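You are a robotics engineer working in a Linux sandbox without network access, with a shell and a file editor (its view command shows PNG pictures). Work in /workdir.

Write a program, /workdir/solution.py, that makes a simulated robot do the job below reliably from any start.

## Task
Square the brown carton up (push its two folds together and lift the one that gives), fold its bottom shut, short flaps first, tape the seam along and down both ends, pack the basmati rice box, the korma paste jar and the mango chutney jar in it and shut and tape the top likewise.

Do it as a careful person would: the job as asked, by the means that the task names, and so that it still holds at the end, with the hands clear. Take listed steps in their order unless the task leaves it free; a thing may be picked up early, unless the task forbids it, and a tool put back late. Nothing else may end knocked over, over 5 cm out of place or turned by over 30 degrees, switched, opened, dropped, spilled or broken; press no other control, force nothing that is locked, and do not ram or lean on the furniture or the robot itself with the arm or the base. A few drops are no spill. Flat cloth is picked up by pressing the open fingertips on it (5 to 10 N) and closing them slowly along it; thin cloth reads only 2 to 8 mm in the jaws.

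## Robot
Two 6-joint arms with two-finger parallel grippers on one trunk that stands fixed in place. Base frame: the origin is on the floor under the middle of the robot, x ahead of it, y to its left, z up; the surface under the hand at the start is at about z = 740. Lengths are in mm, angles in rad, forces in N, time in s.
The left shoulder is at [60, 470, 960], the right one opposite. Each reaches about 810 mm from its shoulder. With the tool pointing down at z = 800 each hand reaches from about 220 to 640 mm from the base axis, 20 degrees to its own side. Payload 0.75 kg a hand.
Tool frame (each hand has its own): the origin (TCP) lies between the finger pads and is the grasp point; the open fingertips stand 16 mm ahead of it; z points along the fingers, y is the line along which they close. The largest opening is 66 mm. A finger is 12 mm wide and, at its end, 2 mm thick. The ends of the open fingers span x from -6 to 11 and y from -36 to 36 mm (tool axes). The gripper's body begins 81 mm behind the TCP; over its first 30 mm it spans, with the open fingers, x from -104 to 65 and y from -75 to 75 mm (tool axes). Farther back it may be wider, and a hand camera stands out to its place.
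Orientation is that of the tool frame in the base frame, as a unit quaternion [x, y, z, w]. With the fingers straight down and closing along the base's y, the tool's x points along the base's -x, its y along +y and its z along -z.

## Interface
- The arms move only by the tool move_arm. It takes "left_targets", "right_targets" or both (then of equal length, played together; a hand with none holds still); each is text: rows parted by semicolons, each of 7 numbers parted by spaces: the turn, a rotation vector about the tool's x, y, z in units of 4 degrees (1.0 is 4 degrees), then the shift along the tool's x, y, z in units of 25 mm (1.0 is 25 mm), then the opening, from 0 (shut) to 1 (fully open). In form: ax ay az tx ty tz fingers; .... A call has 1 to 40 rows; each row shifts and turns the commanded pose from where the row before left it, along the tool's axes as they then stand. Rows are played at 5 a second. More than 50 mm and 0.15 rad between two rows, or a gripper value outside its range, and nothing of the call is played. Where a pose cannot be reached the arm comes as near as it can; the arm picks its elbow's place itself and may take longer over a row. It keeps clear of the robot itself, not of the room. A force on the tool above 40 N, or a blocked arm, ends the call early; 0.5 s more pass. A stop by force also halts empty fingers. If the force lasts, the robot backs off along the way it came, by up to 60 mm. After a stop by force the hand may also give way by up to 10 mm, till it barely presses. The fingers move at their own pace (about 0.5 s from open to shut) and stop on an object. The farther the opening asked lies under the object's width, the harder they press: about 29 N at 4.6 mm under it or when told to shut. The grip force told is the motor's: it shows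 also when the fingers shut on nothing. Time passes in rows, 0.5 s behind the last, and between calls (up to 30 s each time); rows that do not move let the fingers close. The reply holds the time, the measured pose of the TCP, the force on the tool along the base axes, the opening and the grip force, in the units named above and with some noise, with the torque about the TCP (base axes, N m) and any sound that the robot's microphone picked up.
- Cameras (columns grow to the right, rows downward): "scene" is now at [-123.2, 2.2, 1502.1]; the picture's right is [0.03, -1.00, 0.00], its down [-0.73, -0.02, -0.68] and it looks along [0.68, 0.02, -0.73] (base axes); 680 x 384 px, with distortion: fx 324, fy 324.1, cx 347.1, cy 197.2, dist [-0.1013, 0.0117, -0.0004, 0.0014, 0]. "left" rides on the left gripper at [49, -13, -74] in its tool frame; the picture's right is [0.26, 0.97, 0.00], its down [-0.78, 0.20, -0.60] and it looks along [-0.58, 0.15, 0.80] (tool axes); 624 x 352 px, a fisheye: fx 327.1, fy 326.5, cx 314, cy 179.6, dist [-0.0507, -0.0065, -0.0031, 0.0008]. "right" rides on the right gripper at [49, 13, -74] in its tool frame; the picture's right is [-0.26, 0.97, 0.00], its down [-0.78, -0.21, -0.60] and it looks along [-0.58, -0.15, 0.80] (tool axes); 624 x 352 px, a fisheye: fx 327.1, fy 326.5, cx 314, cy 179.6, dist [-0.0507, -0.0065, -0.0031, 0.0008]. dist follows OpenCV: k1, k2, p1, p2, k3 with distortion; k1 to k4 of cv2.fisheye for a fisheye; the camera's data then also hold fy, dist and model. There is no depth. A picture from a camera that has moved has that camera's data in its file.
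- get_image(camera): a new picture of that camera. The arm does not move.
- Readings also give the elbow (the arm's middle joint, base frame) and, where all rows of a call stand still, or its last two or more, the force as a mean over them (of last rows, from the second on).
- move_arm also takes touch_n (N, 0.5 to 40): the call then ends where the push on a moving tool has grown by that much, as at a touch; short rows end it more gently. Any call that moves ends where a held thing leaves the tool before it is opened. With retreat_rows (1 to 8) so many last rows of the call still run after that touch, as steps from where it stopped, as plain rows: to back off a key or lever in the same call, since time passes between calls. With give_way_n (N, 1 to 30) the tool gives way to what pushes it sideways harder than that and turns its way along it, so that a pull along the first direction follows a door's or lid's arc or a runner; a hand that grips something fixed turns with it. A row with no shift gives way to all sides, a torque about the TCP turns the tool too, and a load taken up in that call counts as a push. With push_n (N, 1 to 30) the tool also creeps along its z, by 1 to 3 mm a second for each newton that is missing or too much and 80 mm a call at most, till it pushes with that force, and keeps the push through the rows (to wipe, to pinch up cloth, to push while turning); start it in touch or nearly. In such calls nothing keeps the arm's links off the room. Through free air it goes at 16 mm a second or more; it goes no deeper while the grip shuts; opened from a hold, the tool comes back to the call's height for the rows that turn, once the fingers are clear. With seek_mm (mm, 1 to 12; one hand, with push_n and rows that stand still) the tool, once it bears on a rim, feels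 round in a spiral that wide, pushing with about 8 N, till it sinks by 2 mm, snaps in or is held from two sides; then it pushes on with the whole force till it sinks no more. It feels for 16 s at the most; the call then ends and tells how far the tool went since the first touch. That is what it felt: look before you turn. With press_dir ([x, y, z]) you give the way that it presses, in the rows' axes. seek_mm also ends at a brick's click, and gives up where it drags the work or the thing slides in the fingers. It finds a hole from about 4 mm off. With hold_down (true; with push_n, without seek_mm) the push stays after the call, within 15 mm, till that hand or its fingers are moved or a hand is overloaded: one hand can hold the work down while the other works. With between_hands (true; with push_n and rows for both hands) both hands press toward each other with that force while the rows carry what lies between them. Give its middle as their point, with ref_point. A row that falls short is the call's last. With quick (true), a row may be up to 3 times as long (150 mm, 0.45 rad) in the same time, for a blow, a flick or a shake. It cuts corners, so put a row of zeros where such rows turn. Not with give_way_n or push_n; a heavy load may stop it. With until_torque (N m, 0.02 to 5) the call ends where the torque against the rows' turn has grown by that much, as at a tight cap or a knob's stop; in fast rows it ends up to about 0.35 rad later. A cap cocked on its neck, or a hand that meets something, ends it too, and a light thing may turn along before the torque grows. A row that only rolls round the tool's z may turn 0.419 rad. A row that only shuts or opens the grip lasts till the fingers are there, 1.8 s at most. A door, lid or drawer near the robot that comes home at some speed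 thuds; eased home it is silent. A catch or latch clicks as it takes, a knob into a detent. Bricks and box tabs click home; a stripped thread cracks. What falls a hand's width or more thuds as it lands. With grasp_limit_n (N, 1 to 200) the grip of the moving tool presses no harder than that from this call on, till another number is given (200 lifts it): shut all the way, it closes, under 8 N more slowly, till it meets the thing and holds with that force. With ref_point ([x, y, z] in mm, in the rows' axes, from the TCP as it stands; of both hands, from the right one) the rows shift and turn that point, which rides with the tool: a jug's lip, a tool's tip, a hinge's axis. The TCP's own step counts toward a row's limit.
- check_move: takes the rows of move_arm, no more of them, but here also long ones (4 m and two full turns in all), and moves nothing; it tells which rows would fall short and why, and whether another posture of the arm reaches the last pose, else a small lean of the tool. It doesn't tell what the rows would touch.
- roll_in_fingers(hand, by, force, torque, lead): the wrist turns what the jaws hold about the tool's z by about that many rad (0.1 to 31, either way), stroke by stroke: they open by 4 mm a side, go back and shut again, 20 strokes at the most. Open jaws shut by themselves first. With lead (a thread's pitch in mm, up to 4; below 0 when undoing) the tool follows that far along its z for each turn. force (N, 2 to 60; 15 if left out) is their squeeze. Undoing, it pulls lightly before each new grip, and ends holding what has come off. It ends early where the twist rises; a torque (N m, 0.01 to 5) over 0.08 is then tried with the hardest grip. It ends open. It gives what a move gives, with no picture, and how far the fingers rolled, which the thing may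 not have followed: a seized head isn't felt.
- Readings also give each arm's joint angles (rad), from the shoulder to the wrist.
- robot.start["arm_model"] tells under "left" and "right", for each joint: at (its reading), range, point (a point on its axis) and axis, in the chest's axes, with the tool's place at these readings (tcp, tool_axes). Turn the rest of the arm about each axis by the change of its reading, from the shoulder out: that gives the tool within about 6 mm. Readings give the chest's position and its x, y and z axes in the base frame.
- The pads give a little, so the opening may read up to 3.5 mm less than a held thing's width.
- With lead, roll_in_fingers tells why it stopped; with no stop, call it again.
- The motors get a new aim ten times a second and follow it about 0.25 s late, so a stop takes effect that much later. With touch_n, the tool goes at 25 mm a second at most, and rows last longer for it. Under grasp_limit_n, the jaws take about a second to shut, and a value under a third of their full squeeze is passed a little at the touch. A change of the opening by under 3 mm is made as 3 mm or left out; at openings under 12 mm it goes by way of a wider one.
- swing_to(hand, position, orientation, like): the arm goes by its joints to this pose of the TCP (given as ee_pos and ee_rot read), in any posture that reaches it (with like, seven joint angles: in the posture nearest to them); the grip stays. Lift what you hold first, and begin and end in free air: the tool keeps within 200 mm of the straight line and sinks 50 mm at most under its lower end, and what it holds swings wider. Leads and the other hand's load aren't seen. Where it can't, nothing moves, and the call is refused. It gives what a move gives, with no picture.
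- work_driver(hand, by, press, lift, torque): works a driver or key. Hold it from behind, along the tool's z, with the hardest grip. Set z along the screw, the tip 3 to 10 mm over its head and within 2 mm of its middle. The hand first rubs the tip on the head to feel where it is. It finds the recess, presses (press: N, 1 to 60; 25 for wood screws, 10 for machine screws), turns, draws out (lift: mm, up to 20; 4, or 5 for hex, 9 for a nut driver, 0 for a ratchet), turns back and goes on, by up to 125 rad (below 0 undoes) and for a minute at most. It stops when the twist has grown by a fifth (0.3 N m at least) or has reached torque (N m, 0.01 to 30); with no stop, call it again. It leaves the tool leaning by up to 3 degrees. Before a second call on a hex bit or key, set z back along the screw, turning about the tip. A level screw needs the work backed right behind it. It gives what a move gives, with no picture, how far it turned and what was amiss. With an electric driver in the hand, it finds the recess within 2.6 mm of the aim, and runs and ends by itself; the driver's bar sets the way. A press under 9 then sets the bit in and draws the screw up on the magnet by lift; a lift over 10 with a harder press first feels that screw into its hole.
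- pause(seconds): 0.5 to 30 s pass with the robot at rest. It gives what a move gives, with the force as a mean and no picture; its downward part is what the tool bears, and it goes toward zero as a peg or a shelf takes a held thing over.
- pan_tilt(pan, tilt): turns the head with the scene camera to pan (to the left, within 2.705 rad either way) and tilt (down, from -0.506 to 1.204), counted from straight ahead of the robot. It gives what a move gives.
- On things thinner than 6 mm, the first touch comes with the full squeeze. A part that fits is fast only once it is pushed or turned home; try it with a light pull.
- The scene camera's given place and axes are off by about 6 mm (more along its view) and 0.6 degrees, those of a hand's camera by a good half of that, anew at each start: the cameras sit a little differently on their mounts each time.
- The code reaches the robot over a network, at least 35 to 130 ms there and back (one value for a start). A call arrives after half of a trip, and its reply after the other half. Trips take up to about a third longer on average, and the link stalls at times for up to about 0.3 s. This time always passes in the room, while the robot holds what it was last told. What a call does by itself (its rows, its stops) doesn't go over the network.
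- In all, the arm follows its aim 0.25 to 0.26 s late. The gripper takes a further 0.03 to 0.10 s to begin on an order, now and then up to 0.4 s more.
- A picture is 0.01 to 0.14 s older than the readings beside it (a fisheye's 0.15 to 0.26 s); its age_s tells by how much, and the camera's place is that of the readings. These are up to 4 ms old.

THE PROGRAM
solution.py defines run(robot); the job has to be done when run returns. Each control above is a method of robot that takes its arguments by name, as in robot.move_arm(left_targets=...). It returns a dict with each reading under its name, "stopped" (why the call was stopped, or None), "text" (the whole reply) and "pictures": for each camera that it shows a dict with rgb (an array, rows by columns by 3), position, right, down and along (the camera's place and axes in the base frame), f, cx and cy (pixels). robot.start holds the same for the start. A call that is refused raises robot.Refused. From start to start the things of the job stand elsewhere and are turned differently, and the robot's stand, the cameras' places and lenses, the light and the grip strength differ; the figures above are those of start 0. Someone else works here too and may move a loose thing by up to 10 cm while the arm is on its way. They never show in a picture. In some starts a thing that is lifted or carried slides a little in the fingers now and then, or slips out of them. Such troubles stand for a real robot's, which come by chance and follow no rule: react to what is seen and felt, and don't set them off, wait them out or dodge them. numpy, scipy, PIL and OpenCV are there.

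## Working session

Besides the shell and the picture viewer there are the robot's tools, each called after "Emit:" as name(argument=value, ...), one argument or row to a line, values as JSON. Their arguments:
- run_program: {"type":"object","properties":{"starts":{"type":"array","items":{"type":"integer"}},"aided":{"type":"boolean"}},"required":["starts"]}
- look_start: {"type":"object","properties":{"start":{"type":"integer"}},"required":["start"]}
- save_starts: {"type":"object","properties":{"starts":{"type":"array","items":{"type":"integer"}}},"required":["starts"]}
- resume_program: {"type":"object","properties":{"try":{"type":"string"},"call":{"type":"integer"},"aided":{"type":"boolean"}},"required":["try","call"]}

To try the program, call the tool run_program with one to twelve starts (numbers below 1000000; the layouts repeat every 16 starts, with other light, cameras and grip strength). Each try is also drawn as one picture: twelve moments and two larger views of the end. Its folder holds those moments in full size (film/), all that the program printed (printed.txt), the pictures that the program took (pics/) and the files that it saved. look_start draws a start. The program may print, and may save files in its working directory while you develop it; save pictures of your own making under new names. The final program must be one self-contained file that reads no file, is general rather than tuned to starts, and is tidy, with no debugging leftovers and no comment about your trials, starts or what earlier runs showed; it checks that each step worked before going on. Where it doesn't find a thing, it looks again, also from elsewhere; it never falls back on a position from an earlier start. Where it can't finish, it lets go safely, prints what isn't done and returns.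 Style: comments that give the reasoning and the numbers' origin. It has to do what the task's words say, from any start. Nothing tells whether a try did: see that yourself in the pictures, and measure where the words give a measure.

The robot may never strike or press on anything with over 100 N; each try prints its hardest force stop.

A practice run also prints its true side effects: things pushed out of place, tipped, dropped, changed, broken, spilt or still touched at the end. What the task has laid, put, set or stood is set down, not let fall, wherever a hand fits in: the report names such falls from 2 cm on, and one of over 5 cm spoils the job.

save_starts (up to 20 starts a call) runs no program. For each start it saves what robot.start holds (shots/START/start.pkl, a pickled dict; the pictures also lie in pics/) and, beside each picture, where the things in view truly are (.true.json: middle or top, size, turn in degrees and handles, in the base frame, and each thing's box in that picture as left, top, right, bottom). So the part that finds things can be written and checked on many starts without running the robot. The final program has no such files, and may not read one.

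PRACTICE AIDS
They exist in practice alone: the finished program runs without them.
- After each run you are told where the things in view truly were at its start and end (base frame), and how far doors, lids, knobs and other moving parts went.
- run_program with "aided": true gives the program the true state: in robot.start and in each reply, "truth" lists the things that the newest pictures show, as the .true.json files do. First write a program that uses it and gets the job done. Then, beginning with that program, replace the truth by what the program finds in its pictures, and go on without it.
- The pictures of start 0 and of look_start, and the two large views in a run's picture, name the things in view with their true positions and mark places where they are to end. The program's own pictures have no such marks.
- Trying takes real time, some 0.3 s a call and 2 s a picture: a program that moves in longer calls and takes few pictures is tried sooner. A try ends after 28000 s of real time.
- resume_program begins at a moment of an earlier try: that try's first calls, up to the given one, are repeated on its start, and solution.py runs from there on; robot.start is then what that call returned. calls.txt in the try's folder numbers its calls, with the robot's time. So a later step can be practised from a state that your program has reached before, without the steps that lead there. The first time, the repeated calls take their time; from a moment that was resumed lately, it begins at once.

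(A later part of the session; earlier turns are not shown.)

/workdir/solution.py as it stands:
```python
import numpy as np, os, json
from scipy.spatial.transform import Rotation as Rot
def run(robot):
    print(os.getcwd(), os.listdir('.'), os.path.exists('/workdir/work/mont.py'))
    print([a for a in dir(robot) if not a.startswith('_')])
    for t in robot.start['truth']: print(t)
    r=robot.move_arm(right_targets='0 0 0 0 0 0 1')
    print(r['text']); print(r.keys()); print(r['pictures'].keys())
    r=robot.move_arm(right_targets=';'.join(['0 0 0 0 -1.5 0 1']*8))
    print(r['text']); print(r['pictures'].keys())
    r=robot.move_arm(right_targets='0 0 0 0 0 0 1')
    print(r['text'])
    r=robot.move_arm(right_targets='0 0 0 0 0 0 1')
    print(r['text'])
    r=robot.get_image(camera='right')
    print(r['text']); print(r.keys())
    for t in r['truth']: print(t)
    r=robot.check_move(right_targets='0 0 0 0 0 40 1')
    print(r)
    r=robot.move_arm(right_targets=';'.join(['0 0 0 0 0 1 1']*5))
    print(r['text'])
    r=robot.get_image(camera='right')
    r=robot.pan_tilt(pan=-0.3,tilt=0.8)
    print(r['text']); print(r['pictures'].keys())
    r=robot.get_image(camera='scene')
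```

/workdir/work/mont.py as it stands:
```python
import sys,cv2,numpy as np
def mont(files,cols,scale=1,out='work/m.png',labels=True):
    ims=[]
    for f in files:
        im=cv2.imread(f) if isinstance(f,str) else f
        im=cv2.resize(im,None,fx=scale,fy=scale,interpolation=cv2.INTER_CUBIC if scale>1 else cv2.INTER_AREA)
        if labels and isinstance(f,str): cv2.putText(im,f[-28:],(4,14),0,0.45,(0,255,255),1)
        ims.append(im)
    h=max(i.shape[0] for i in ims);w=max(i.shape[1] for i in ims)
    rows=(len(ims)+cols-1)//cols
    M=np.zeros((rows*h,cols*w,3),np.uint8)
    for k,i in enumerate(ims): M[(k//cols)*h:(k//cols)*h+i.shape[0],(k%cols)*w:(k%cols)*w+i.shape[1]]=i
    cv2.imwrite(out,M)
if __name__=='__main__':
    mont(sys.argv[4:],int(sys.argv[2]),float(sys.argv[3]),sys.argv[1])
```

View /workdir/runs/002_start0/film.png

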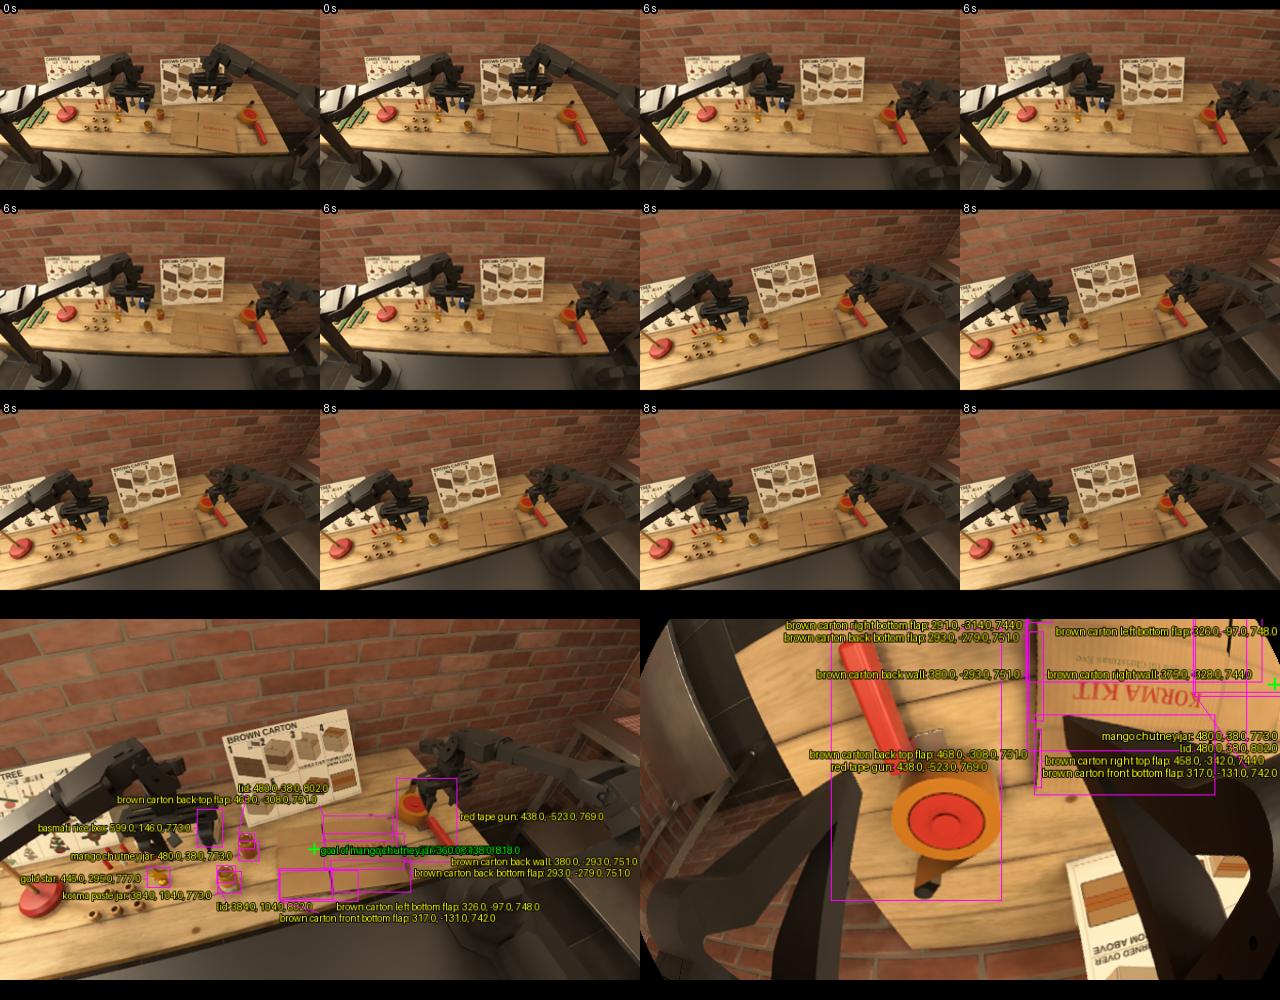

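```bash
cd /workdir; mkdir -p dev; cat > dev/lib0.py <<'EOF'
import numpy as np, os, json, pickle, cv2
from scipy.spatial.transform import Rotation as Rot
np.set_printoptions(precision=1, suppress=True, linewidth=200)
def V(*a): return np.array(a, float)
def unit(v): v=np.asarray(v,float); return v/np.linalg.norm(v)
def rot(axis,deg): return Rot.from_rotvec(unit(axis)*np.radians(deg)).as_matrix()
def frame(z,y):
    z=unit(z); y=np.asarray(y,float); y=unit(y-z*(y@z)); return np.column_stack([np.cross(y,z),y,z])
DOWN=frame([0,0,-1],[0,1,0])
class Bot:
    def __init__(s,robot,state=None):
        s.r=robot; s.last=robot.start; s.n=0; s.mem={}
        s.cmd={h:[s.pos(h),s.ori(h),min(1,s.last[h+'_width']/66)] for h in('left','right')} if state is None else None
        if state: s.__dict__.update(state)
    def pos(s,h): return np.array(s.last[h+'_ee_pos'])
    def ori(s,h): return Rot.from_quat(s.last[h+'_ee_rot']).as_matrix()
    def call(s,name,**k):
        r=getattr(s.r,name)(**k); s.n+=1
        if 'left_ee_pos' in r: s.last=r
        return r
    def save(s):
        os.makedirs('state',exist_ok=True)
        pickle.dump({'cmd':s.cmd,'n':s.n,'mem':s.mem,'last':{k:v for k,v in s.last.items() if k!='pictures'}},open(f'state/{s.n}.pkl','wb'))
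    def show(s,tag,hands=('left','right')):
        out=f'[{s.n}] t={s.last["time"]:.0f} {tag}'
        for h in hands:
            c=s.cmd[h]; e=np.degrees(Rot.from_matrix(s.ori(h)@c[1].T).as_rotvec())
            out+=f' | {h[0]} p{s.pos(h)} e{s.pos(h)-c[0]} r{e} F{np.array(s.last.get(h+"_mean force",s.last[h+"_contact_force"]))} w{s.last[h+"_width"]}'
        if s.last['stopped']: out+=' STOP '+str(s.last['stopped'])
        print(out)
    def rows(s,h,poses):
        p,R,g=s.cmd[h]; out=[]
        for q,Q,gg in poses:
            a=np.degrees(Rot.from_matrix(R.T@Q).as_rotvec())/4; t=R.T@(q-p)/25
            out.append(' '.join(f'{x:.4f}' for x in(*a,*t,gg))); p,R=q,Q
        return ';'.join(out)
    def play(s,plans,**k):
        n=len(next(iter(plans.values())))
        for i in range(0,n,40):
            r=s.call('move_arm',**{h+'_targets':s.rows(h,p[i:i+40]) for h,p in plans.items()},**k)
            for h,p in plans.items(): s.cmd[h]=list(p[i:i+40][-1])
            if r['stopped']: break
        s.save(); return r
    def move(s,step=35,turn=7,n=None,hold=0,left=None,right=None,**k):
        goals={h:g for h,g in(('left',left),('right',right)) if g is not None}; N=1
        for h,g in goals.items():
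            g=[c if x is None else x for x,c in zip(list(g)+[None]*3,s.cmd[h])]; g[0]=np.asarray(g[0],float); goals[h]=g
            N=max(N,np.linalg.norm(g[0]-s.cmd[h][0])/step,np.degrees(Rot.from_matrix(s.cmd[h][1].T@g[1]).magnitude())/turn)
        N=n or int(np.ceil(N)); plans={}
        for h,g in goals.items():
            p,R,_=s.cmd[h]; w=Rot.from_matrix(R.T@g[1]).as_rotvec()
            plans[h]=[(p+(g[0]-p)*t,R@Rot.from_rotvec(w*t).as_matrix(),g[2]) for t in np.r_[np.arange(1,N+1)/N,np.ones(hold)]]
        return s.play(plans,**k)
    def pic(s,c):
        r=s.call('get_image',camera=c); s.truth={t['name']:t for t in r.get('truth',[])}; s.save(); return r['pictures'][c]
EOF
cat > dev/e.py <<'EOF'
def run(robot):
    b=Bot(robot)
    b.move(left=([280,220,800],DOWN,0),hold=3); b.show('',['left'])
    for z in (775,765,760,755,750,745,740):
        b.move(left=([280,220,z],),step=5,hold=3); b.show(f'z{z}',['left'])
    for i in range(2):
        b.move(left=(),hold=3); b.show('still',['left'])
    b.move(left=([280,220,800],),hold=3); b.show('up',['left'])
    r=b.move(left=([280,220,730],),step=3,touch_n=4); b.show('touch',['left']); print(r['text'])
    b.move(left=(),hold=3); b.show('still',['left'])
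    b.move(left=([280,220,830],),hold=3); b.show('up100',['left'])
    b.move(left=([280,220,1000],None,1),hold=3); b.show('up',['left'])
    # gun views
    b.move(right=([400,-523,1000],DOWN,1),hold=3); b.show('',['right']); b.pic('right')
    Rc=rot([0,1,0],36)@DOWN
    b.move(right=([420,-523,930],Rc,1),hold=3); b.show('',['right']); b.pic('right')
    b.move(right=([520,-523,860],Rc,1),hold=3); b.show('',['right']); b.pic('right')
    b.move(right=([420,-523,860],Rc,1),hold=3); b.show('',['right']); b.pic('right')
    b.move(right=([420,-523,900],DOWN,1),hold=3);
    Rs=rot([0,0,1],-90)@DOWN
    b.move(right=([480,-400,900],Rs,1),hold=3); b.show('',['right']); b.pic('right')
    b.move(right=([500,-400,800],rot([1,0,0],-20)@Rs,1),hold=3); b.show('',['right']); b.pic('right')
    b.move(right=([400,-400,800],rot([1,0,0],-20)@Rs,1),hold=3); b.show('',['right']); b.pic('right')
    b.move(right=([400,-400,950],DOWN,1),hold=3)
    b.move(right=([450,-170,950],rot([0,1,0],-35)@DOWN,1),hold=3); b.show('',['right']); b.pic('right')
EOF
cat dev/lib0.py dev/e.py > solution.py
```

```text
(no output)
```

Emit:
run_program(
  starts=[0],
  aided=true,
)

```text
start 0: the program ran to its end; ended at 52 s after 33 calls; force stops 1, the hardest at 50 N; side effects: none; picture: runs/003_start0/film.png
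truly, at the start (base frame, mm): basmati rice box middle [599.0, 146.0, 773.0], turned 169.0 degrees; brown carton inside top [360.0, -138.0, 818.0], turned -99.0 degrees; korma paste jar middle [384.0, 104.0, 773.0], turned -155.0 degrees; mango chutney jar middle [480.0, 38.0, 773.0], turned 110.0 degrees; lid middle [384.0, 104.0, 802.0], turned -155.0 degrees; brown carton left bottom flap middle [326.0, -97.0, 748.0], turned to 0.0 degrees (shut 90.0, open 0.0); brown carton front bottom flap middle [317.0, -131.0, 742.0], turned to 0.0 degrees (shut 90.0, open 0.0); brown carton left wall middle [410.0, -111.0, 748.0], turned to 2.0 degrees (shut 90.0, open 0.0); lid middle [480.0, 38.0, 802.0], turned 110.0 degrees; brown carton back bottom flap middle [293.0, -279.0, 751.0], turned to 0.0 degrees (shut 90.0, open 0.0); brown carton back wall middle [380.0, -293.0, 751.0], turned to 178.0 degrees (shut 90.0, open 0.0); brown carton left top flap middle [494.0, -125.0, 748.0], turned to 0.0 degrees (shut 90.0, open 0.0); brown carton front top flap middle [492.0, -160.0, 742.0], turned to 0.0 degrees (shut 90.0, open 0.0); brown carton back top flap middle [468.0, -308.0, 751.0], turned to 0.0 degrees (shut 90.0, open 0.0); gold star middle [445.0, 295.0, 777.0], turned -90.0 degrees; wooden bead middle [380.0, 356.0, 752.0], turned 90.0 degrees
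truly, at the end (base frame, mm): basmati rice box middle [599.0, 146.0, 773.0], turned 169.0 degrees; brown carton inside top [360.0, -138.0, 818.0], turned -99.0 degrees; korma paste jar middle [384.0, 104.0, 773.0], turned -155.0 degrees; mango chutney jar middle [480.0, 38.0, 773.0], turned 110.0 degrees; brown carton left wall middle [410.0, -111.0, 748.0], turned to 2.0 degrees (shut 90.0, open 0.0); brown carton left top flap middle [494.0, -125.0, 748.0], turned to 0.0 degrees (shut 90.0, open 0.0); brown carton front top flap middle [492.0, -160.0, 742.0], turned to 0.0 degrees (shut 90.0, open 0.0); brown carton left bottom flap middle [326.0, -97.0, 748.0], turned to 0.0 degrees (shut 90.0, open 0.0); brown carton front bottom flap middle [317.0, -131.0, 742.0], turned to 0.0 degrees (shut 90.0, open 0.0); brown carton back wall middle [380.0, -293.0, 751.0], turned to 178.0 degrees (shut 90.0, open 0.0); lid middle [480.0, 38.0, 802.0], turned 110.0 degrees; brown carton back top flap middle [468.0, -308.0, 751.0], turned to 0.0 degrees (shut 90.0, open 0.0); brown carton back bottom flap middle [293.0, -279.0, 751.0], turned to 0.0 degrees (shut 90.0, open 0.0); carton leaflet middle [699.0, -169.0, 873.0], turned -84.0 degrees; lid middle [384.0, 104.0, 802.0], turned -155.0 degrees; gold star middle [445.0, 295.0, 777.0], turned -90.0 degrees
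truly, parts that move: brown carton left bottom flap turns from 90 (shut) to 0 (open) degrees: 0 at the start, 0 to 0 on the way, 0 at the end; brown carton front bottom flap turns from 90 (shut) to 0 (open) degrees: 0 at the start, 0 to 0 on the way, 0 at the end; brown carton left wall turns from 90 (shut) to 0 (open) degrees: 2 at the start, 2 to 2 on the way, 2 at the end; brown carton back bottom flap turns from 90 (shut) to 0 (open) degrees: 0 at the start, 0 to 0 on the way, 0 at the end; brown carton back wall turns from 90 (shut) to 0 (open) degrees: 178 at the start, 178 to 178 on the way, 178 at the end; brown carton left top flap turns from 90 (shut) to 0 (open) degrees: 0 at the start, 0 to 0 on the way, 0 at the end; brown carton front top flap turns from 90 (shut) to 0 (open) degrees: 0 at the start, 0 to 0 on the way, 0 at the end; brown carton back top flap turns from 90 (shut) to 0 (open) degrees: 0 at the start, 0 to 0 on the way, 0 at the end
 -4.3 15.3] r[-0.7 -0.2 -0.1] F[-0.5  0.3  0.7] w0.0
[11] t=18 up | l p[278.  221.1 809. ] e[-2.   1.1  9. ] r[ 0.2  0.6 -0.2] F[-0.1  0.1 -6.5] w0.0
[12] t=19 touch | l p[279.4 219.6 808.4] e[-0.6 -0.4 78.4] r[-0.2  0.2 -0.1] F[ 0.2  0.9 -1.4] w0.0 STOP stopped in row 4 (left hand): the force on the tool changed by as much as was asked; the commanded pose now lies on the row's line, as far along as the tool got
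time: 19.2
left_ee_pos: [279.4, 219.6, 808.4]
left_ee_rot: [0.001, 1.0, -0.002, -0.002]
left_contact_force: [0.2, 0.9, -1.4]
left_moment: [-0.2, -0.14, 0.05]
left_width: 0.0
left_grip_force: 0.0
left_joint angles: [0.848, 0.264, 0.0, 2.161, 0.009, 0.717, 0.838]
left_elbow: [149.9, 367.9, 1234.1]
right_ee_pos: [316.3, -156.3, 1083.4]
right_ee_rot: [-0.002, 1.0, -0.005, -0.004]
right_contact_force: [-0.9, -0.6, -0.9]
right_moment: [-0.04, -0.09, -0.01]
right_width: 65.9
right_grip_force: 0.2
right_joint angles: [0.885, 0.173, 0.0, 1.271, 0.002, 1.712, 0.881]
right_elbow: [129.9, -385.0, 1245.0]
left joints allow a turn about the tool's z of: [3.84, -2.094]
chest position: [0.0, -0.1, 960.1]
chest axes: [[1.0, 0.0, 0.0], [0.0, 1.0, 0.0], [0.0, 0.0, 1.0]]
head pan, tilt: [0.026, 0.817]
stops so far: 1, the hardest at 50 N
stopped in row 4 (left hand): the force on the tool changed by as much as was asked; the commanded pose now lies on the row's line, as far along as the tool got
[13] t=21 still | l p[279.3 219.7 808.3] e[-0.7 -0.3 78.3] r[-0.2  0.2 -0.1] F[ 0.   0.6 -1.4] w0.0
[14] t=22 up100 | l p[277.4 221.1 902.2] e[-2.6  1.1 72.2] r[ 0.6  1.  -0.1] F[ 0.9 -0.4 -5.7] w0.0
[15] t=25 up | l p[ 277.7  220.9 1071.7] e[-2.3  0.9 71.7] r[ 0.6  1.  -0.3] F[ 0.7 -1.  -4.3] w65.9
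[16] t=28  | r p[ 395.7 -520.3  996.8] e[-4.3  2.7 -3.2] r[ 0.9  0.6 -0. ] F[-7.6  1.1 -1.8] w65.9
[18] t=31  | r p[ 416.9 -520.1  926.4] e[-3.1  2.9 -3.6] r[ 1.2  0.3 -0.1] F[-10.2   1.1  -0.4] w65.9
[20] t=33  | r p[ 518.3 -519.8  855.8] e[-1.7  3.2 -4.2] r[1.  0.4 0. ] F[-15.2   1.    0.8] w65.9
[22] t=35  | r p[ 417.1 -517.   849.6] e[ -2.9   6.  -10.4] r[ 1.2  1.4 -0. ] F[11.5 -0.9 -4. ] w65.9
[25] t=41  | r p[ 477.3 -399.1  899.1] e[-2.7  0.9 -0.9] r[1.1 0.3 0.3] F[-9.2 -1.4 -0.8] w65.9
[27] t=43  | r p[ 497.2 -398.1  799.9] e[-2.8  1.9 -0.1] r[1.  0.7 0.1] F[-8.4 -2.4  2.2] w65.9
[29] t=45  | r p[ 397.8 -399.   795.9] e[-2.2  1.  -4.1] r[ 0.6  1.1 -0.1] F[ 7.8  3.  -4.8] w65.9
[32] t=52  | r p[ 447.7 -171.4  951.3] e[-2.3 -1.4  1.3] r[ 0.3  0.6 -0. ] F[-4.8 -5.2  0.7] w65.9
```

```bash
cd /workdir; head -12 runs/003_start0/printed.txt; ls runs/003_start0/pics; python3 work/mont.py work/m.png 3 1 runs/003_start0/pics/0{18,20,22,24,27,29,31,34}_right.png 2>&1 | tail -1
```

```text
[1] t=3  | l p[281.3 215.3 804.7] e[ 1.3 -4.7  4.7] r[-0.3 -0.5  0.1] F[ 0.8 -1.1  3.8] w0.0
[2] t=5 z775 | l p[281.7 214.8 779.8] e[ 1.7 -5.2  4.8] r[-0.6 -0.2 -0.1] F[ 0.6 -1.   3.9] w0.0
[3] t=7 z765 | l p[281.6 215.8 769.7] e[ 1.6 -4.2  4.7] r[-0.6 -0.1 -0.1] F[ 0.5 -1.2  4. ] w0.0
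[4] t=8 z760 | l p[282.2 215.8 764.8] e[ 2.2 -4.2  4.8] r[-0.7 -0.2 -0.1] F[ 0.6 -1.2  4. ] w0.0
[5] t=10 z755 | l p[282.1 216.1 759.7] e[ 2.1 -3.9  4.7] r[-0.6 -0.1 -0.1] F[ 0.1 -0.1  3.9] w0.0
[6] t=11 z750 | l p[282.1 215.9 755.3] e[ 2.1 -4.1  5.3] r[-0.6 -0.2 -0.1] F[-0.  -0.4  6.4] w0.0
[7] t=12 z745 | l p[282.3 215.9 755.3] e[ 2.3 -4.1 10.3] r[-0.6 -0.2 -0.1] F[-3.3  4.4 23.9] w0.0
[8] t=13 z740 | l p[282.6 215.7 755.3] e[ 2.6 -4.3 15.3] r[-0.7 -0.2 -0.1] F[-7.6  9.2 39.5] w0.0 STOP stopped in row 3 (left hand): the force on the tool passed its limit at 50 N (the readings are from after the stop); the commanded pose is now the measured one
[9] t=15 still | l p[282.6 215.7 755.3] e[ 2.6 -4.3 15.3] r[-0.7 -0.2 -0.1] F[-0.4  0.8  0.5] w0.0
[10] t=16 still | l p[282.6 215.7 755.3] e[ 2.6 -4.3 15.3] r[-0.7 -0.2 -0.1] F[-0.5  0.3  0.7] w0.0
[11] t=18 up | l p[278.  221.1 809. ] e[-2.   1.1  9. ] r[ 0.2  0.6 -0.2] F[-0.1  0.1 -6.5] w0.0
[12] t=19 touch | l p[279.4 219.6 808.4] e[-0.6 -0.4 78.4] r[-0.2  0.2 -0.1] F[ 0.2  0.9 -1.4] w0.0 STOP stopped in row 4 (left hand): the force on the tool changed by as much as was asked; the commanded pose now lies on the row's line, as far along as the tool got
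000_left.json
000_left.png
000_right.json
000_right.png
000_scene.json
000_scene.png
022_right.json
022_right.png
024_right.json
024_right.png
026_right.json
026_right.png
029_right.json
029_right.png
033_right.json
033_right.png
035_right.json
035_right.png
037_right.json
037_right.png
041_right.json
041_right.png
```

```bash
cd /workdir; python3 work/mont.py work/m.png 3 1.05 runs/003_start0/pics/0{22,24,26,29,33,35,37,41}_right.png; cat runs/003_start0/calls.txt | tr '\n' ' '
```

```text
1 3.0 s move_arm 2 5.2 s move_arm 3 6.8 s move_arm 4 8.2 s move_arm 5 9.6 s move_arm 6 11.0 s move_arm 7 12.4 s move_arm 8 13.4 s move_arm 9 14.8 s move_arm 10 16.2 s move_arm 11 17.8 s move_arm 12 19.2 s move_arm 13 20.6 s move_arm 14 22.4 s move_arm 15 24.6 s move_arm 16 28.2 s move_arm 17 28.3 s get_image 18 30.7 s move_arm 19 30.8 s get_image 20 32.8 s move_arm 21 32.9 s get_image 22 34.8 s move_arm 23 34.8 s get_image 24 37.2 s move_arm 25 41.0 s move_arm 26 41.1 s get_image 27 43.0 s move_arm 28 43.0 s get_image 29 44.8 s move_arm 30 44.9 s get_image 31 48.9 s move_arm 32 51.5 s move_arm 33 51.6 s get_image 
```

View /workdir/work/m.png

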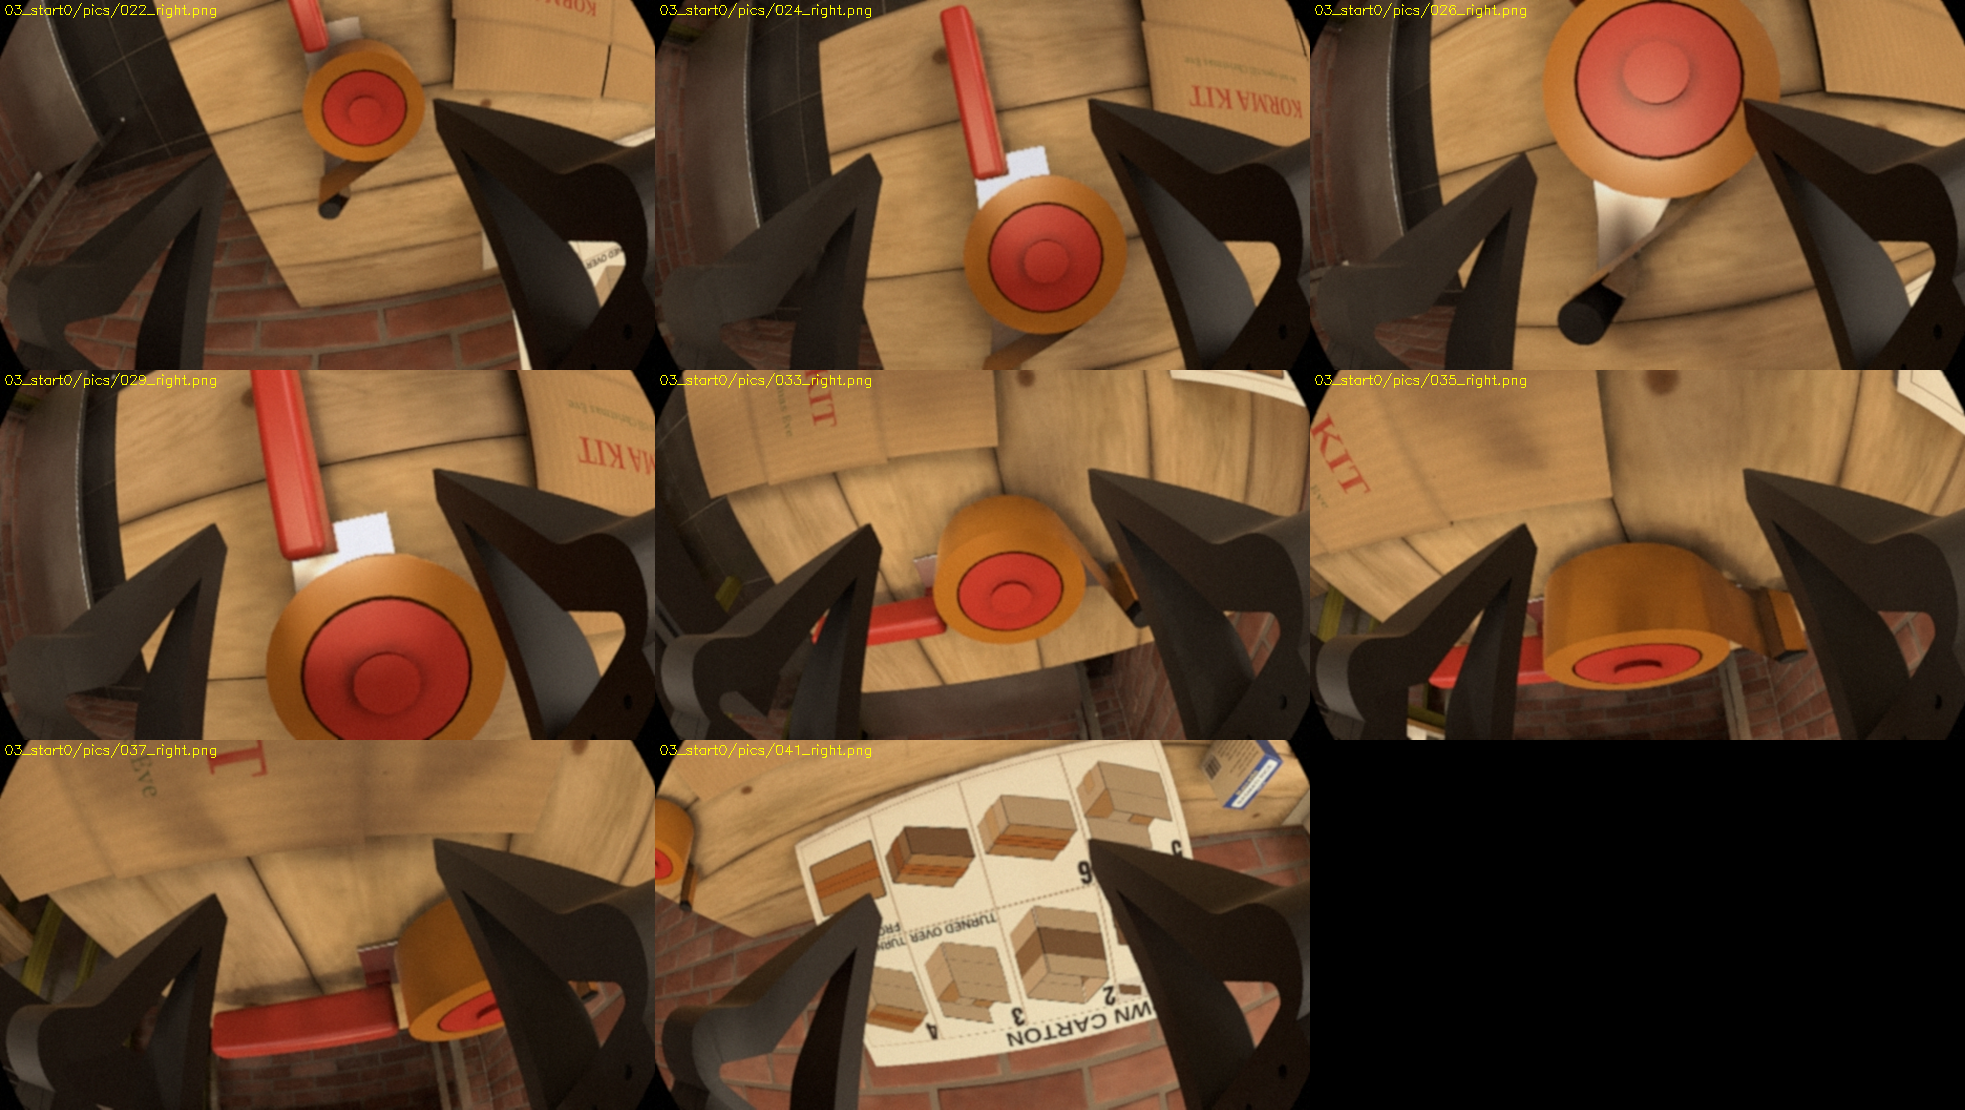

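```bash
cd /workdir; python3 -c "
import cv2,sys
sys.path.insert(0,'work')
from mont import mont
P='runs/003_start0/pics/'
a=cv2.imread(P+'041_right.png')[::-1,::-1][20:350,90:500]
b=cv2.imread(P+'026_right.png')[150:350,200:420]
c=cv2.imread(P+'035_right.png')[170:320,370:520]
d=cv2.imread(P+'022_right.png')[130:230,280:400]
r=lambda i,s:cv2.resize(i,None,fx=s,fy=s,interpolation=cv2.INTER_CUBIC)
import numpy as np
g=lambda i:(255*(i/255.)**0.6).astype(np.uint8)
mont([r(a,2.4),g(r(b,4)),g(r(c,5)),g(r(d,7))],2)
"
```

```text
(no output)
```

View /workdir/work/m.png

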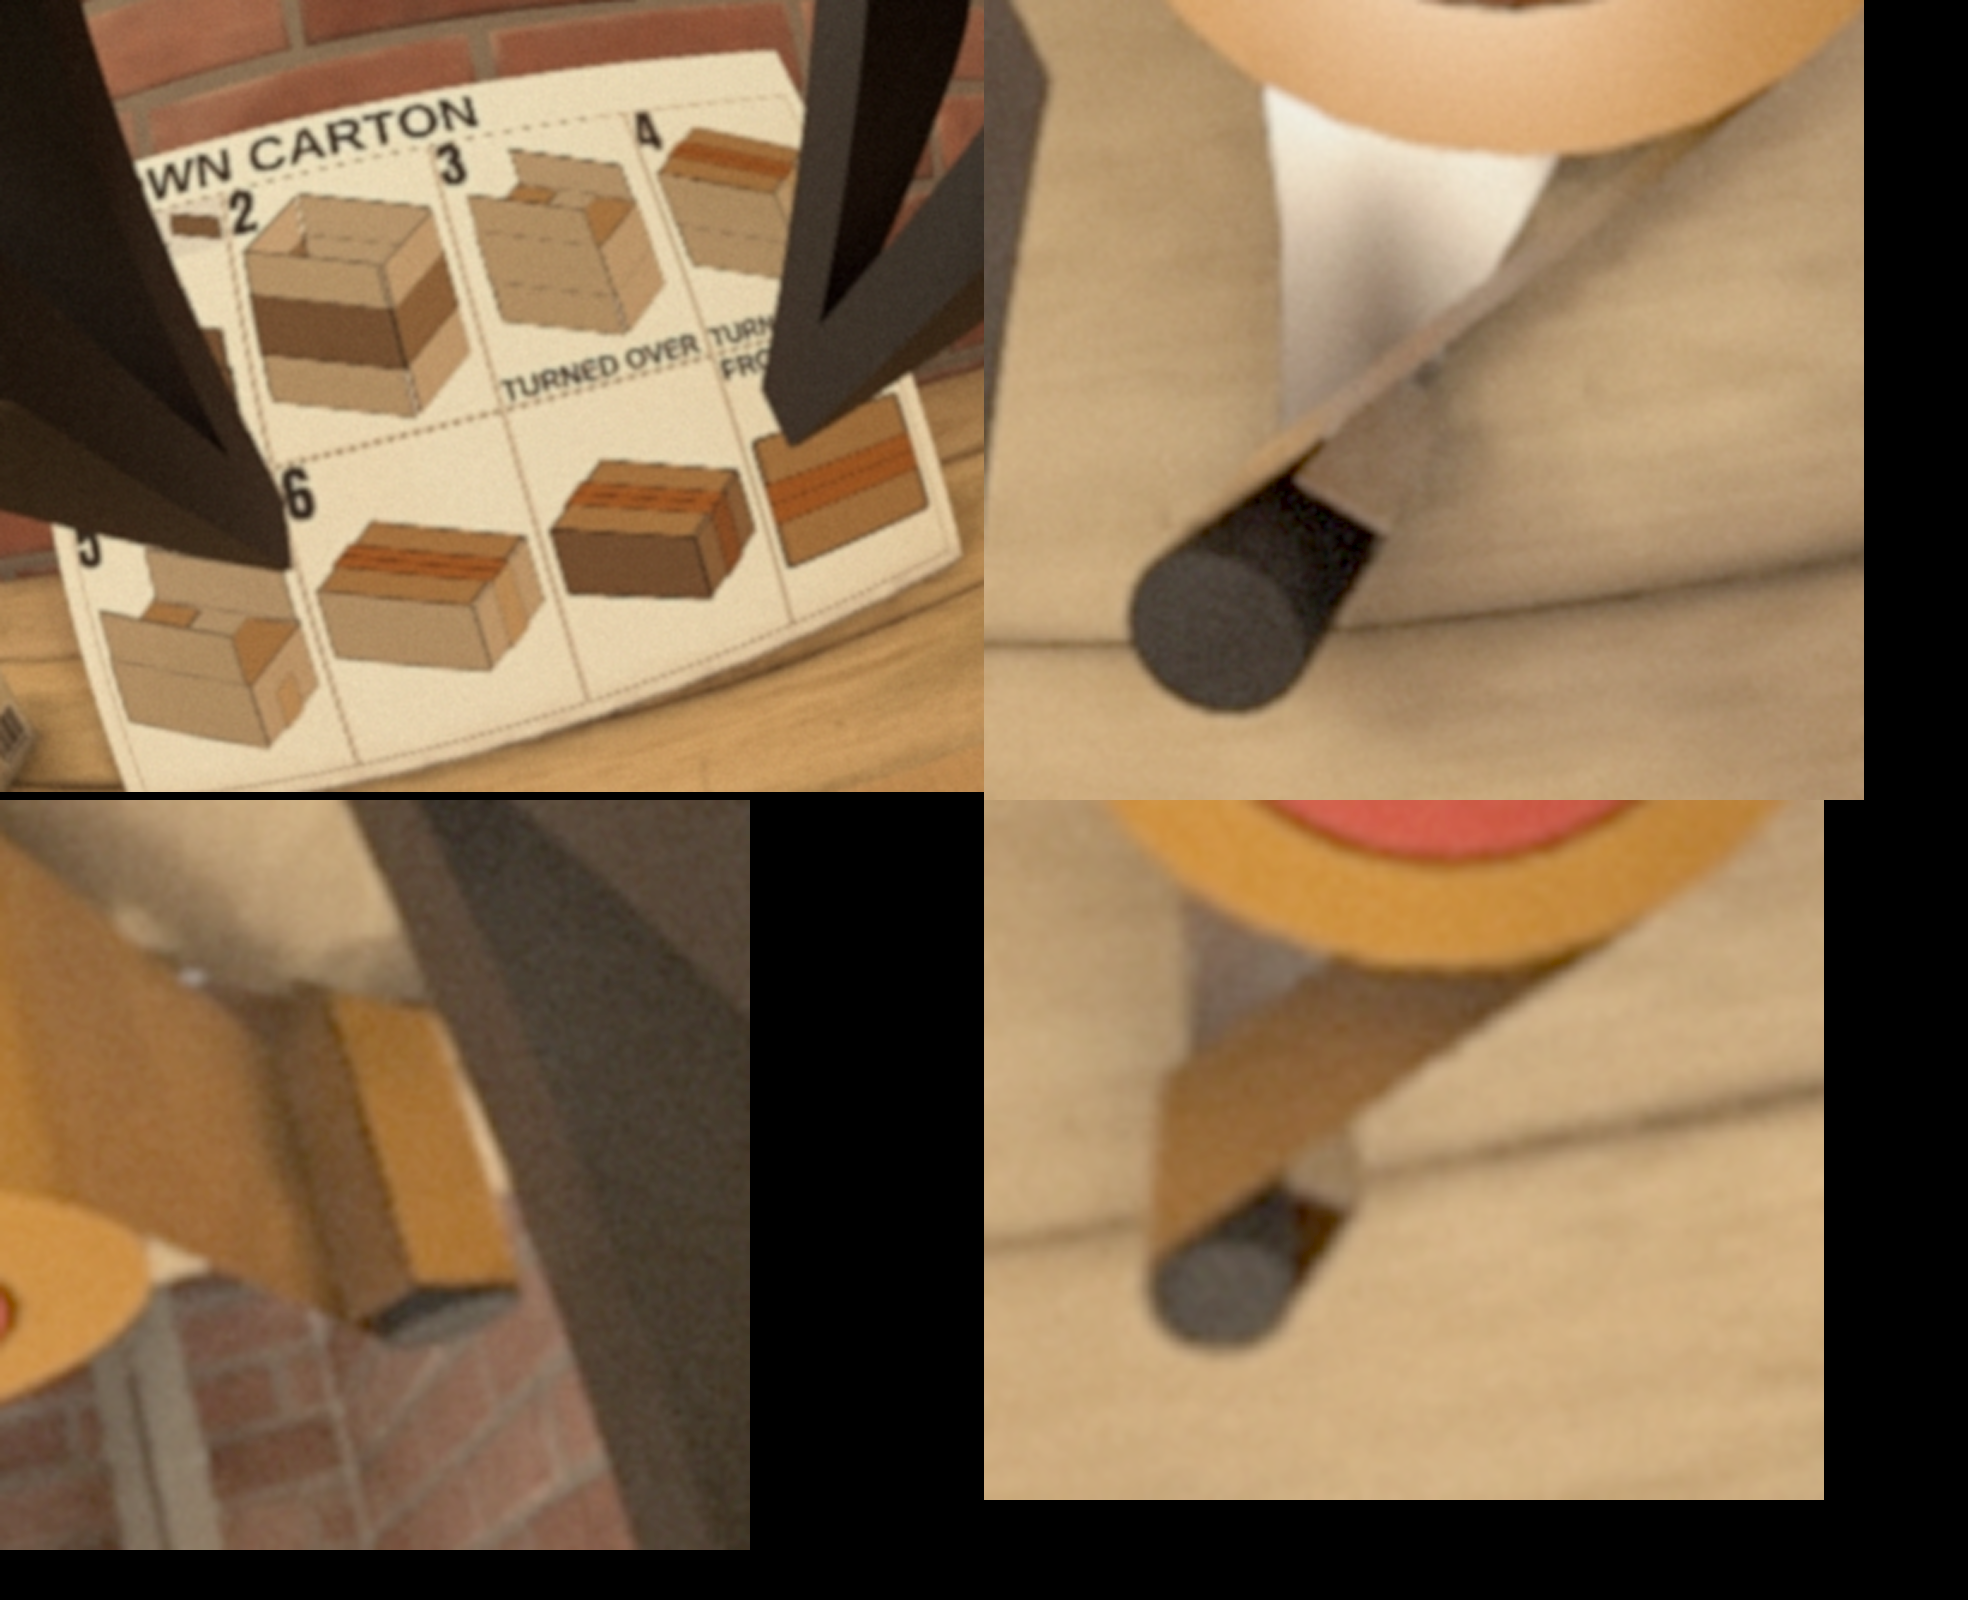

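```bash
cd /workdir; cat > dev/lib0.py <<'EOF'
import numpy as np, os, json, pickle, cv2, re
from scipy.spatial.transform import Rotation as Rot
np.set_printoptions(precision=1, suppress=True, linewidth=200)
def V(*a): return np.array(a, float)
def unit(v): v=np.asarray(v,float); return v/np.linalg.norm(v)
def rot(axis,deg): return Rot.from_rotvec(unit(axis)*np.radians(deg)).as_matrix()
def frame(z,y):
    z=unit(z); y=np.asarray(y,float); y=unit(y-z*(y@z)); return np.column_stack([np.cross(y,z),y,z])
X,Y,Z=np.eye(3)
DOWN=frame([0,0,-1],[0,1,0])
HANDS=('left','right')
class Bot:
    def __init__(s,robot):
        s.r=robot; s.last=robot.start; s.n=0; s.mem={}
        if RESUME: s.__dict__.update(pickle.load(open(f'/workdir/runs/{RESUME[0]}/state/{RESUME[1]}.pkl','rb')))
        else: s.cmd={h:[s.pos(h),s.ori(h),min(1,s.last[h+'_width']/66)] for h in HANDS}
        s.T={}; s.upd(robot.start)
    def upd(s,r):
        for t in r.get('truth',[]): s.T[t['name'].replace('brown carton ','')]=t
        s.fresh=[t['name'].replace('brown carton ','') for t in r.get('truth',[])]
    def pos(s,h): return np.array(s.last[h+'_ee_pos'])
    def ori(s,h): return Rot.from_quat(s.last[h+'_ee_rot']).as_matrix()
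    def force(s,h): return np.array(s.last.get(h+"_mean force",s.last[h+"_contact_force"]))
    def call(s,name,**k):
        r=getattr(s.r,name)(**k); s.n+=1; s.upd(r)
        if 'left_ee_pos' in r: s.last=r
        for l in r['text'].split('\n'):
            if 'sound' in l or 'heard' in l: print('   ',l)
        return r
    def save(s):
        os.makedirs('state',exist_ok=True)
        pickle.dump({'cmd':s.cmd,'n':s.n,'mem':s.mem,'last':{k:v for k,v in s.last.items() if k!='pictures'}},open(f'state/{s.n}.pkl','wb'))
    def angles(s):
        return ' '.join(''.join(w[0] for w in k.split())+f'={s.T[k]["now"]:.0f}' for k in sorted(s.fresh) if 'now' in s.T[k])
    def show(s,tag='',hands=HANDS,ang=True):
        out=f'[{s.n}] t={s.last["time"]:.0f} {tag}'
        for h in hands:
            c=s.cmd[h]
            out+=f' | {h[0]} p{s.pos(h).round().astype(int)} e{(s.pos(h)-c[0]).round().astype(int)} F{s.force(h).round().astype(int)} w{s.last[h+"_width"]}'
        if ang: out+=' || '+s.angles()
        if s.last['stopped']: out+=' STOP '+str(s.last['stopped'])[:150]
        print(out)
    def rows(s,h,poses):
        p,R,g=s.cmd[h]; out=[]
        for q,Q,gg in poses:
            a=np.degrees(Rot.from_matrix(R.T@Q).as_rotvec())/4; t=R.T@(q-p)/25
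            out.append(' '.join(f'{x:.4f}' for x in(*a,*t,gg))); p,R=q,Q
        return ';'.join(out)
    def play(s,plans,**k):
        n=len(next(iter(plans.values())))
        for i in range(0,n,40):
            r=s.call('move_arm',**{h+'_targets':s.rows(h,p[i:i+40]) for h,p in plans.items()},**k)
            st=r['stopped']
            for h,p in plans.items():
                p=[s.cmd[h]]+p[i:i+40]
                if not st: s.cmd[h]=list(p[-1]); continue
                m=re.search(r'row (\d+)',st); j=min(int(m.group(1)),len(p)-1) if m else len(p)-1
                if 'measured one' in st: s.cmd[h]=[s.pos(h),s.ori(h),p[j][2]]
                else:
                    d=p[j][0]-p[j-1][0]; d=d/max(1e-9,np.linalg.norm(d))
                    s.cmd[h]=[p[j][0]+d*((s.pos(h)-p[j][0])@d),p[j][1],p[j][2]]
            if st: break
            s.save()
        s.save(); return r
    def move(s,step=35,turn=7,n=None,hold=0,left=None,right=None,**k):
        goals={h:g for h,g in(('left',left),('right',right)) if g is not None}; N=1
        for h,g in goals.items():
            g=[c if x is None else x for x,c in zip(list(g)+[None]*3,s.cmd[h])]; g[0]=np.asarray(g[0],float); goals[h]=g
            N=max(N,np.linalg.norm(g[0]-s.cmd[h][0])/step,np.degrees(Rot.from_matrix(s.cmd[h][1].T@g[1]).magnitude())/turn)
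        N=n or int(np.ceil(N)); plans={}
        for h,g in goals.items():
            p,R,_=s.cmd[h]; w=Rot.from_matrix(R.T@g[1]).as_rotvec()
            plans[h]=[(p+(g[0]-p)*t,R@Rot.from_rotvec(w*t).as_matrix(),g[2]) for t in np.r_[np.arange(1,N+1)/N,np.ones(hold)]]
        return s.play(plans,**k)
    def pic(s,c):
        r=s.call('get_image',camera=c); s.save(); p=r['pictures'][c]
        os.makedirs('p',exist_ok=True); cv2.imwrite(f'p/{s.n:03d}{c[0]}.png',p['rgb'][...,::-1])
        pickle.dump((p,r.get('truth'),{k:v for k,v in s.last.items() if k not in('pictures','truth')}),open(f'p/{s.n:03d}{c[0]}.pkl','wb'))
        return p
    def head(s,pan,tilt): s.call('pan_tilt',pan=pan,tilt=tilt); s.save()
EOF
cat > mk <<'EOF'
#!/bin/bash
# mk exp.py [run call]
cd /workdir
if [ -n "$2" ]; then r=$(basename $(ls -d runs/$2* | head -1)); echo "RESUME=('$r',$3)" > solution.py; else echo "RESUME=None" > solution.py; fi
cat ${LIB:-dev/lib0.py} $1 >> solution.py
cat >> solution.py <<'EOT'
_run=run
def run(robot):
    import sys,traceback
    old=sys.stdout; sys.stdout=open('log.txt','w',buffering=1)
    try: _run(robot)
    except Exception: traceback.print_exc(file=sys.stdout)
    sys.stdout=old
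EOT
python3 -m py_compile solution.py
EOF
cat > last <<'EOF'
#!/bin/bash
# last [cols scale]: log of the newest run, and a sheet of its pictures
cd /workdir; d=$(ls -dt runs/*/ | head -1); echo $d; cat $d/log.txt
ls $d/p/*.png >/dev/null 2>&1 && python3 work/mont.py work/m.png ${1:-3} ${2:-1} $d/p/*.png
EOF
chmod +x mk last
cat > dev/e.py <<'EOF'
def run(robot):
    b=Bot(robot)
    # left hand still, right camera looks at it
    Rr=frame([0.0,0.8,-0.6],[-1,0,0])   # tool x up/down?
    Rr=rot(X,45)@rot(Z,90)@DOWN
    b.move(left=([330,130,900],DOWN,1),right=([330,-90,900],Rr,1),hold=3); b.show(); b.pic('right')
    b.move(left=([330,130,900],rot(Z,-90)@DOWN,1),hold=3); b.show(); b.pic('right')
    b.move(left=([330,130,900],rot(Z,-90)@DOWN,0),hold=3); b.show(); b.pic('right')
    b.move(left=([330,130,900],rot(Z,90)@DOWN,0),hold=3) if 0 else None
    b.move(left=([330,130,900],rot(Z,-45)@DOWN,0),hold=3); b.show(); b.pic('right')
    b.move(right=([300,-200,950],rot(Y,60)@DOWN,1),hold=3); b.show(); b.pic('right')
    b.move(right=([300,-300,950],rot(Y,60)@DOWN,1),hold=3); b.show(); b.pic('right')
EOF
./mk dev/e.py
```

```text
(no output)
```

Emit:
run_program(
  starts=[0],
  aided=true,
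)

```text
start 0: the program ran to its end; ended at 20 s after 12 calls; force stops 0; side effects: none; picture: runs/004_start0/film.png
truly, at the start (base frame, mm): basmati rice box middle [599.0, 146.0, 773.0], turned 169.0 degrees; brown carton inside top [360.0, -138.0, 818.0], turned -99.0 degrees; korma paste jar middle [384.0, 104.0, 773.0], turned -155.0 degrees; mango chutney jar middle [480.0, 38.0, 773.0], turned 110.0 degrees; lid middle [384.0, 104.0, 802.0], turned -155.0 degrees; brown carton left bottom flap middle [326.0, -97.0, 748.0], turned to 0.0 degrees (shut 90.0, open 0.0); brown carton front bottom flap middle [317.0, -131.0, 742.0], turned to 0.0 degrees (shut 90.0, open 0.0); brown carton left wall middle [410.0, -111.0, 748.0], turned to 2.0 degrees (shut 90.0, open 0.0); lid middle [480.0, 38.0, 802.0], turned 110.0 degrees; brown carton back bottom flap middle [293.0, -279.0, 751.0], turned to 0.0 degrees (shut 90.0, open 0.0); brown carton back wall middle [380.0, -293.0, 751.0], turned to 178.0 degrees (shut 90.0, open 0.0); brown carton left top flap middle [494.0, -125.0, 748.0], turned to 0.0 degrees (shut 90.0, open 0.0); brown carton front top flap middle [492.0, -160.0, 742.0], turned to 0.0 degrees (shut 90.0, open 0.0); brown carton back top flap middle [468.0, -308.0, 751.0], turned to 0.0 degrees (shut 90.0, open 0.0); gold star middle [445.0, 295.0, 777.0], turned -90.0 degrees; wooden bead middle [380.0, 356.0, 752.0], turned 90.0 degrees
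truly, at the end (base frame, mm): basmati rice box middle [599.0, 146.0, 773.0], turned 169.0 degrees; brown carton inside top [360.0, -138.0, 818.0], turned -99.0 degrees; korma paste jar middle [384.0, 104.0, 773.0], turned -155.0 degrees; mango chutney jar middle [480.0, 38.0, 773.0], turned 110.0 degrees; lid middle [384.0, 104.0, 802.0], turned -155.0 degrees; brown carton back bottom flap middle [293.0, -279.0, 751.0], turned to 0.0 degrees (shut 90.0, open 0.0); lid middle [480.0, 38.0, 802.0], turned 110.0 degrees; brown carton back wall middle [380.0, -293.0, 751.0], turned to 178.0 degrees (shut 90.0, open 0.0); gold star middle [445.0, 295.0, 777.0], turned -90.0 degrees; brown carton back top flap middle [468.0, -308.0, 751.0], turned to 0.0 degrees (shut 90.0, open 0.0); brown carton front bottom flap middle [317.0, -131.0, 742.0], turned to 0.0 degrees (shut 90.0, open 0.0); brown carton left bottom flap middle [326.0, -97.0, 748.0], turned to 0.0 degrees (shut 90.0, open 0.0); wooden bead middle [380.0, 356.0, 752.0], turned 90.0 degrees; brown carton left wall middle [410.0, -111.0, 748.0], turned to 2.0 degrees (shut 90.0, open 0.0); brown carton front top flap middle [492.0, -160.0, 742.0], turned to 0.0 degrees (shut 90.0, open 0.0); red candle middle [532.0, 323.0, 773.0], turned 90.0 degrees
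truly, parts that move: brown carton left bottom flap turns from 90 (shut) to 0 (open) degrees: 0 at the start, 0 to 0 on the way, 0 at the end; brown carton front bottom flap turns from 90 (shut) to 0 (open) degrees: 0 at the start, 0 to 0 on the way, 0 at the end; brown carton left wall turns from 90 (shut) to 0 (open) degrees: 2 at the start, 2 to 2 on the way, 2 at the end; brown carton back bottom flap turns from 90 (shut) to 0 (open) degrees: 0 at the start, 0 to 0 on the way, 0 at the end; brown carton back wall turns from 90 (shut) to 0 (open) degrees: 178 at the start, 178 to 178 on the way, 178 at the end; brown carton left top flap turns from 90 (shut) to 0 (open) degrees: 0 at the start, 0 to 0 on the way, 0 at the end; brown carton front top flap turns from 90 (shut) to 0 (open) degrees: 0 at the start, 0 to 0 on the way, 0 at the end; brown carton back top flap turns from 90 (shut) to 0 (open) degrees: 0 at the start, 0 to 0 on the way, 0 at the end
```

```bash
cd /workdir; ./last 2 1.5
```

```text
runs/004_start0/
[1] t=4  | l p[331 127 906] e[ 1 -3  6] F[ 1 -1  4] w65.9 | r p[332 -88 906] e[2 2 6] F[-1  0  2] w65.9 || bbf=0 btf=0 bw=178 fbf=0 ftf=0 lbf=0 ltf=0 lw=2
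[3] t=8  | l p[330 128 903] e[ 0 -2  3] F[-1  1  1] w65.9 | r p[332 -88 906] e[2 2 6] F[-1  0  3] w65.9 || bbf=0 btf=0 bw=178 fbf=0 ftf=0 lbf=0 ltf=0 lw=2
[5] t=10  | l p[330 128 903] e[ 0 -2  3] F[-1  1  1] w0.0 | r p[332 -88 906] e[2 2 6] F[-1  0  3] w65.9 || bbf=0 btf=0 bw=178 fbf=0 ftf=0 lbf=0 ltf=0 lw=2
[7] t=13  | l p[329 129 902] e[-1 -1  2] F[ 2 -2  2] w0.0 | r p[332 -88 906] e[2 2 6] F[-1  0  3] w65.9 || bbf=0 btf=0 bw=178 fbf=0 ftf=0 lbf=0 ltf=0 lw=2
[9] t=18  | l p[329 129 902] e[-1 -1  2] F[ 2 -2  2] w0.0 | r p[ 300 -199  952] e[0 1 2] F[-8 -5  1] w65.9 || bbf=0 btf=0 bw=178 fbf=0 ftf=0 lbf=0 ltf=0 lw=2
[11] t=20  | l p[329 129 902] e[-1 -1  2] F[ 1 -2  1] w0.0 | r p[ 298 -298  947] e[-2  2 -3] F[10  4 -3] w65.9 || bbf=0 btf=0 bw=178 fbf=0 ftf=0 lbf=0 lw=2
```

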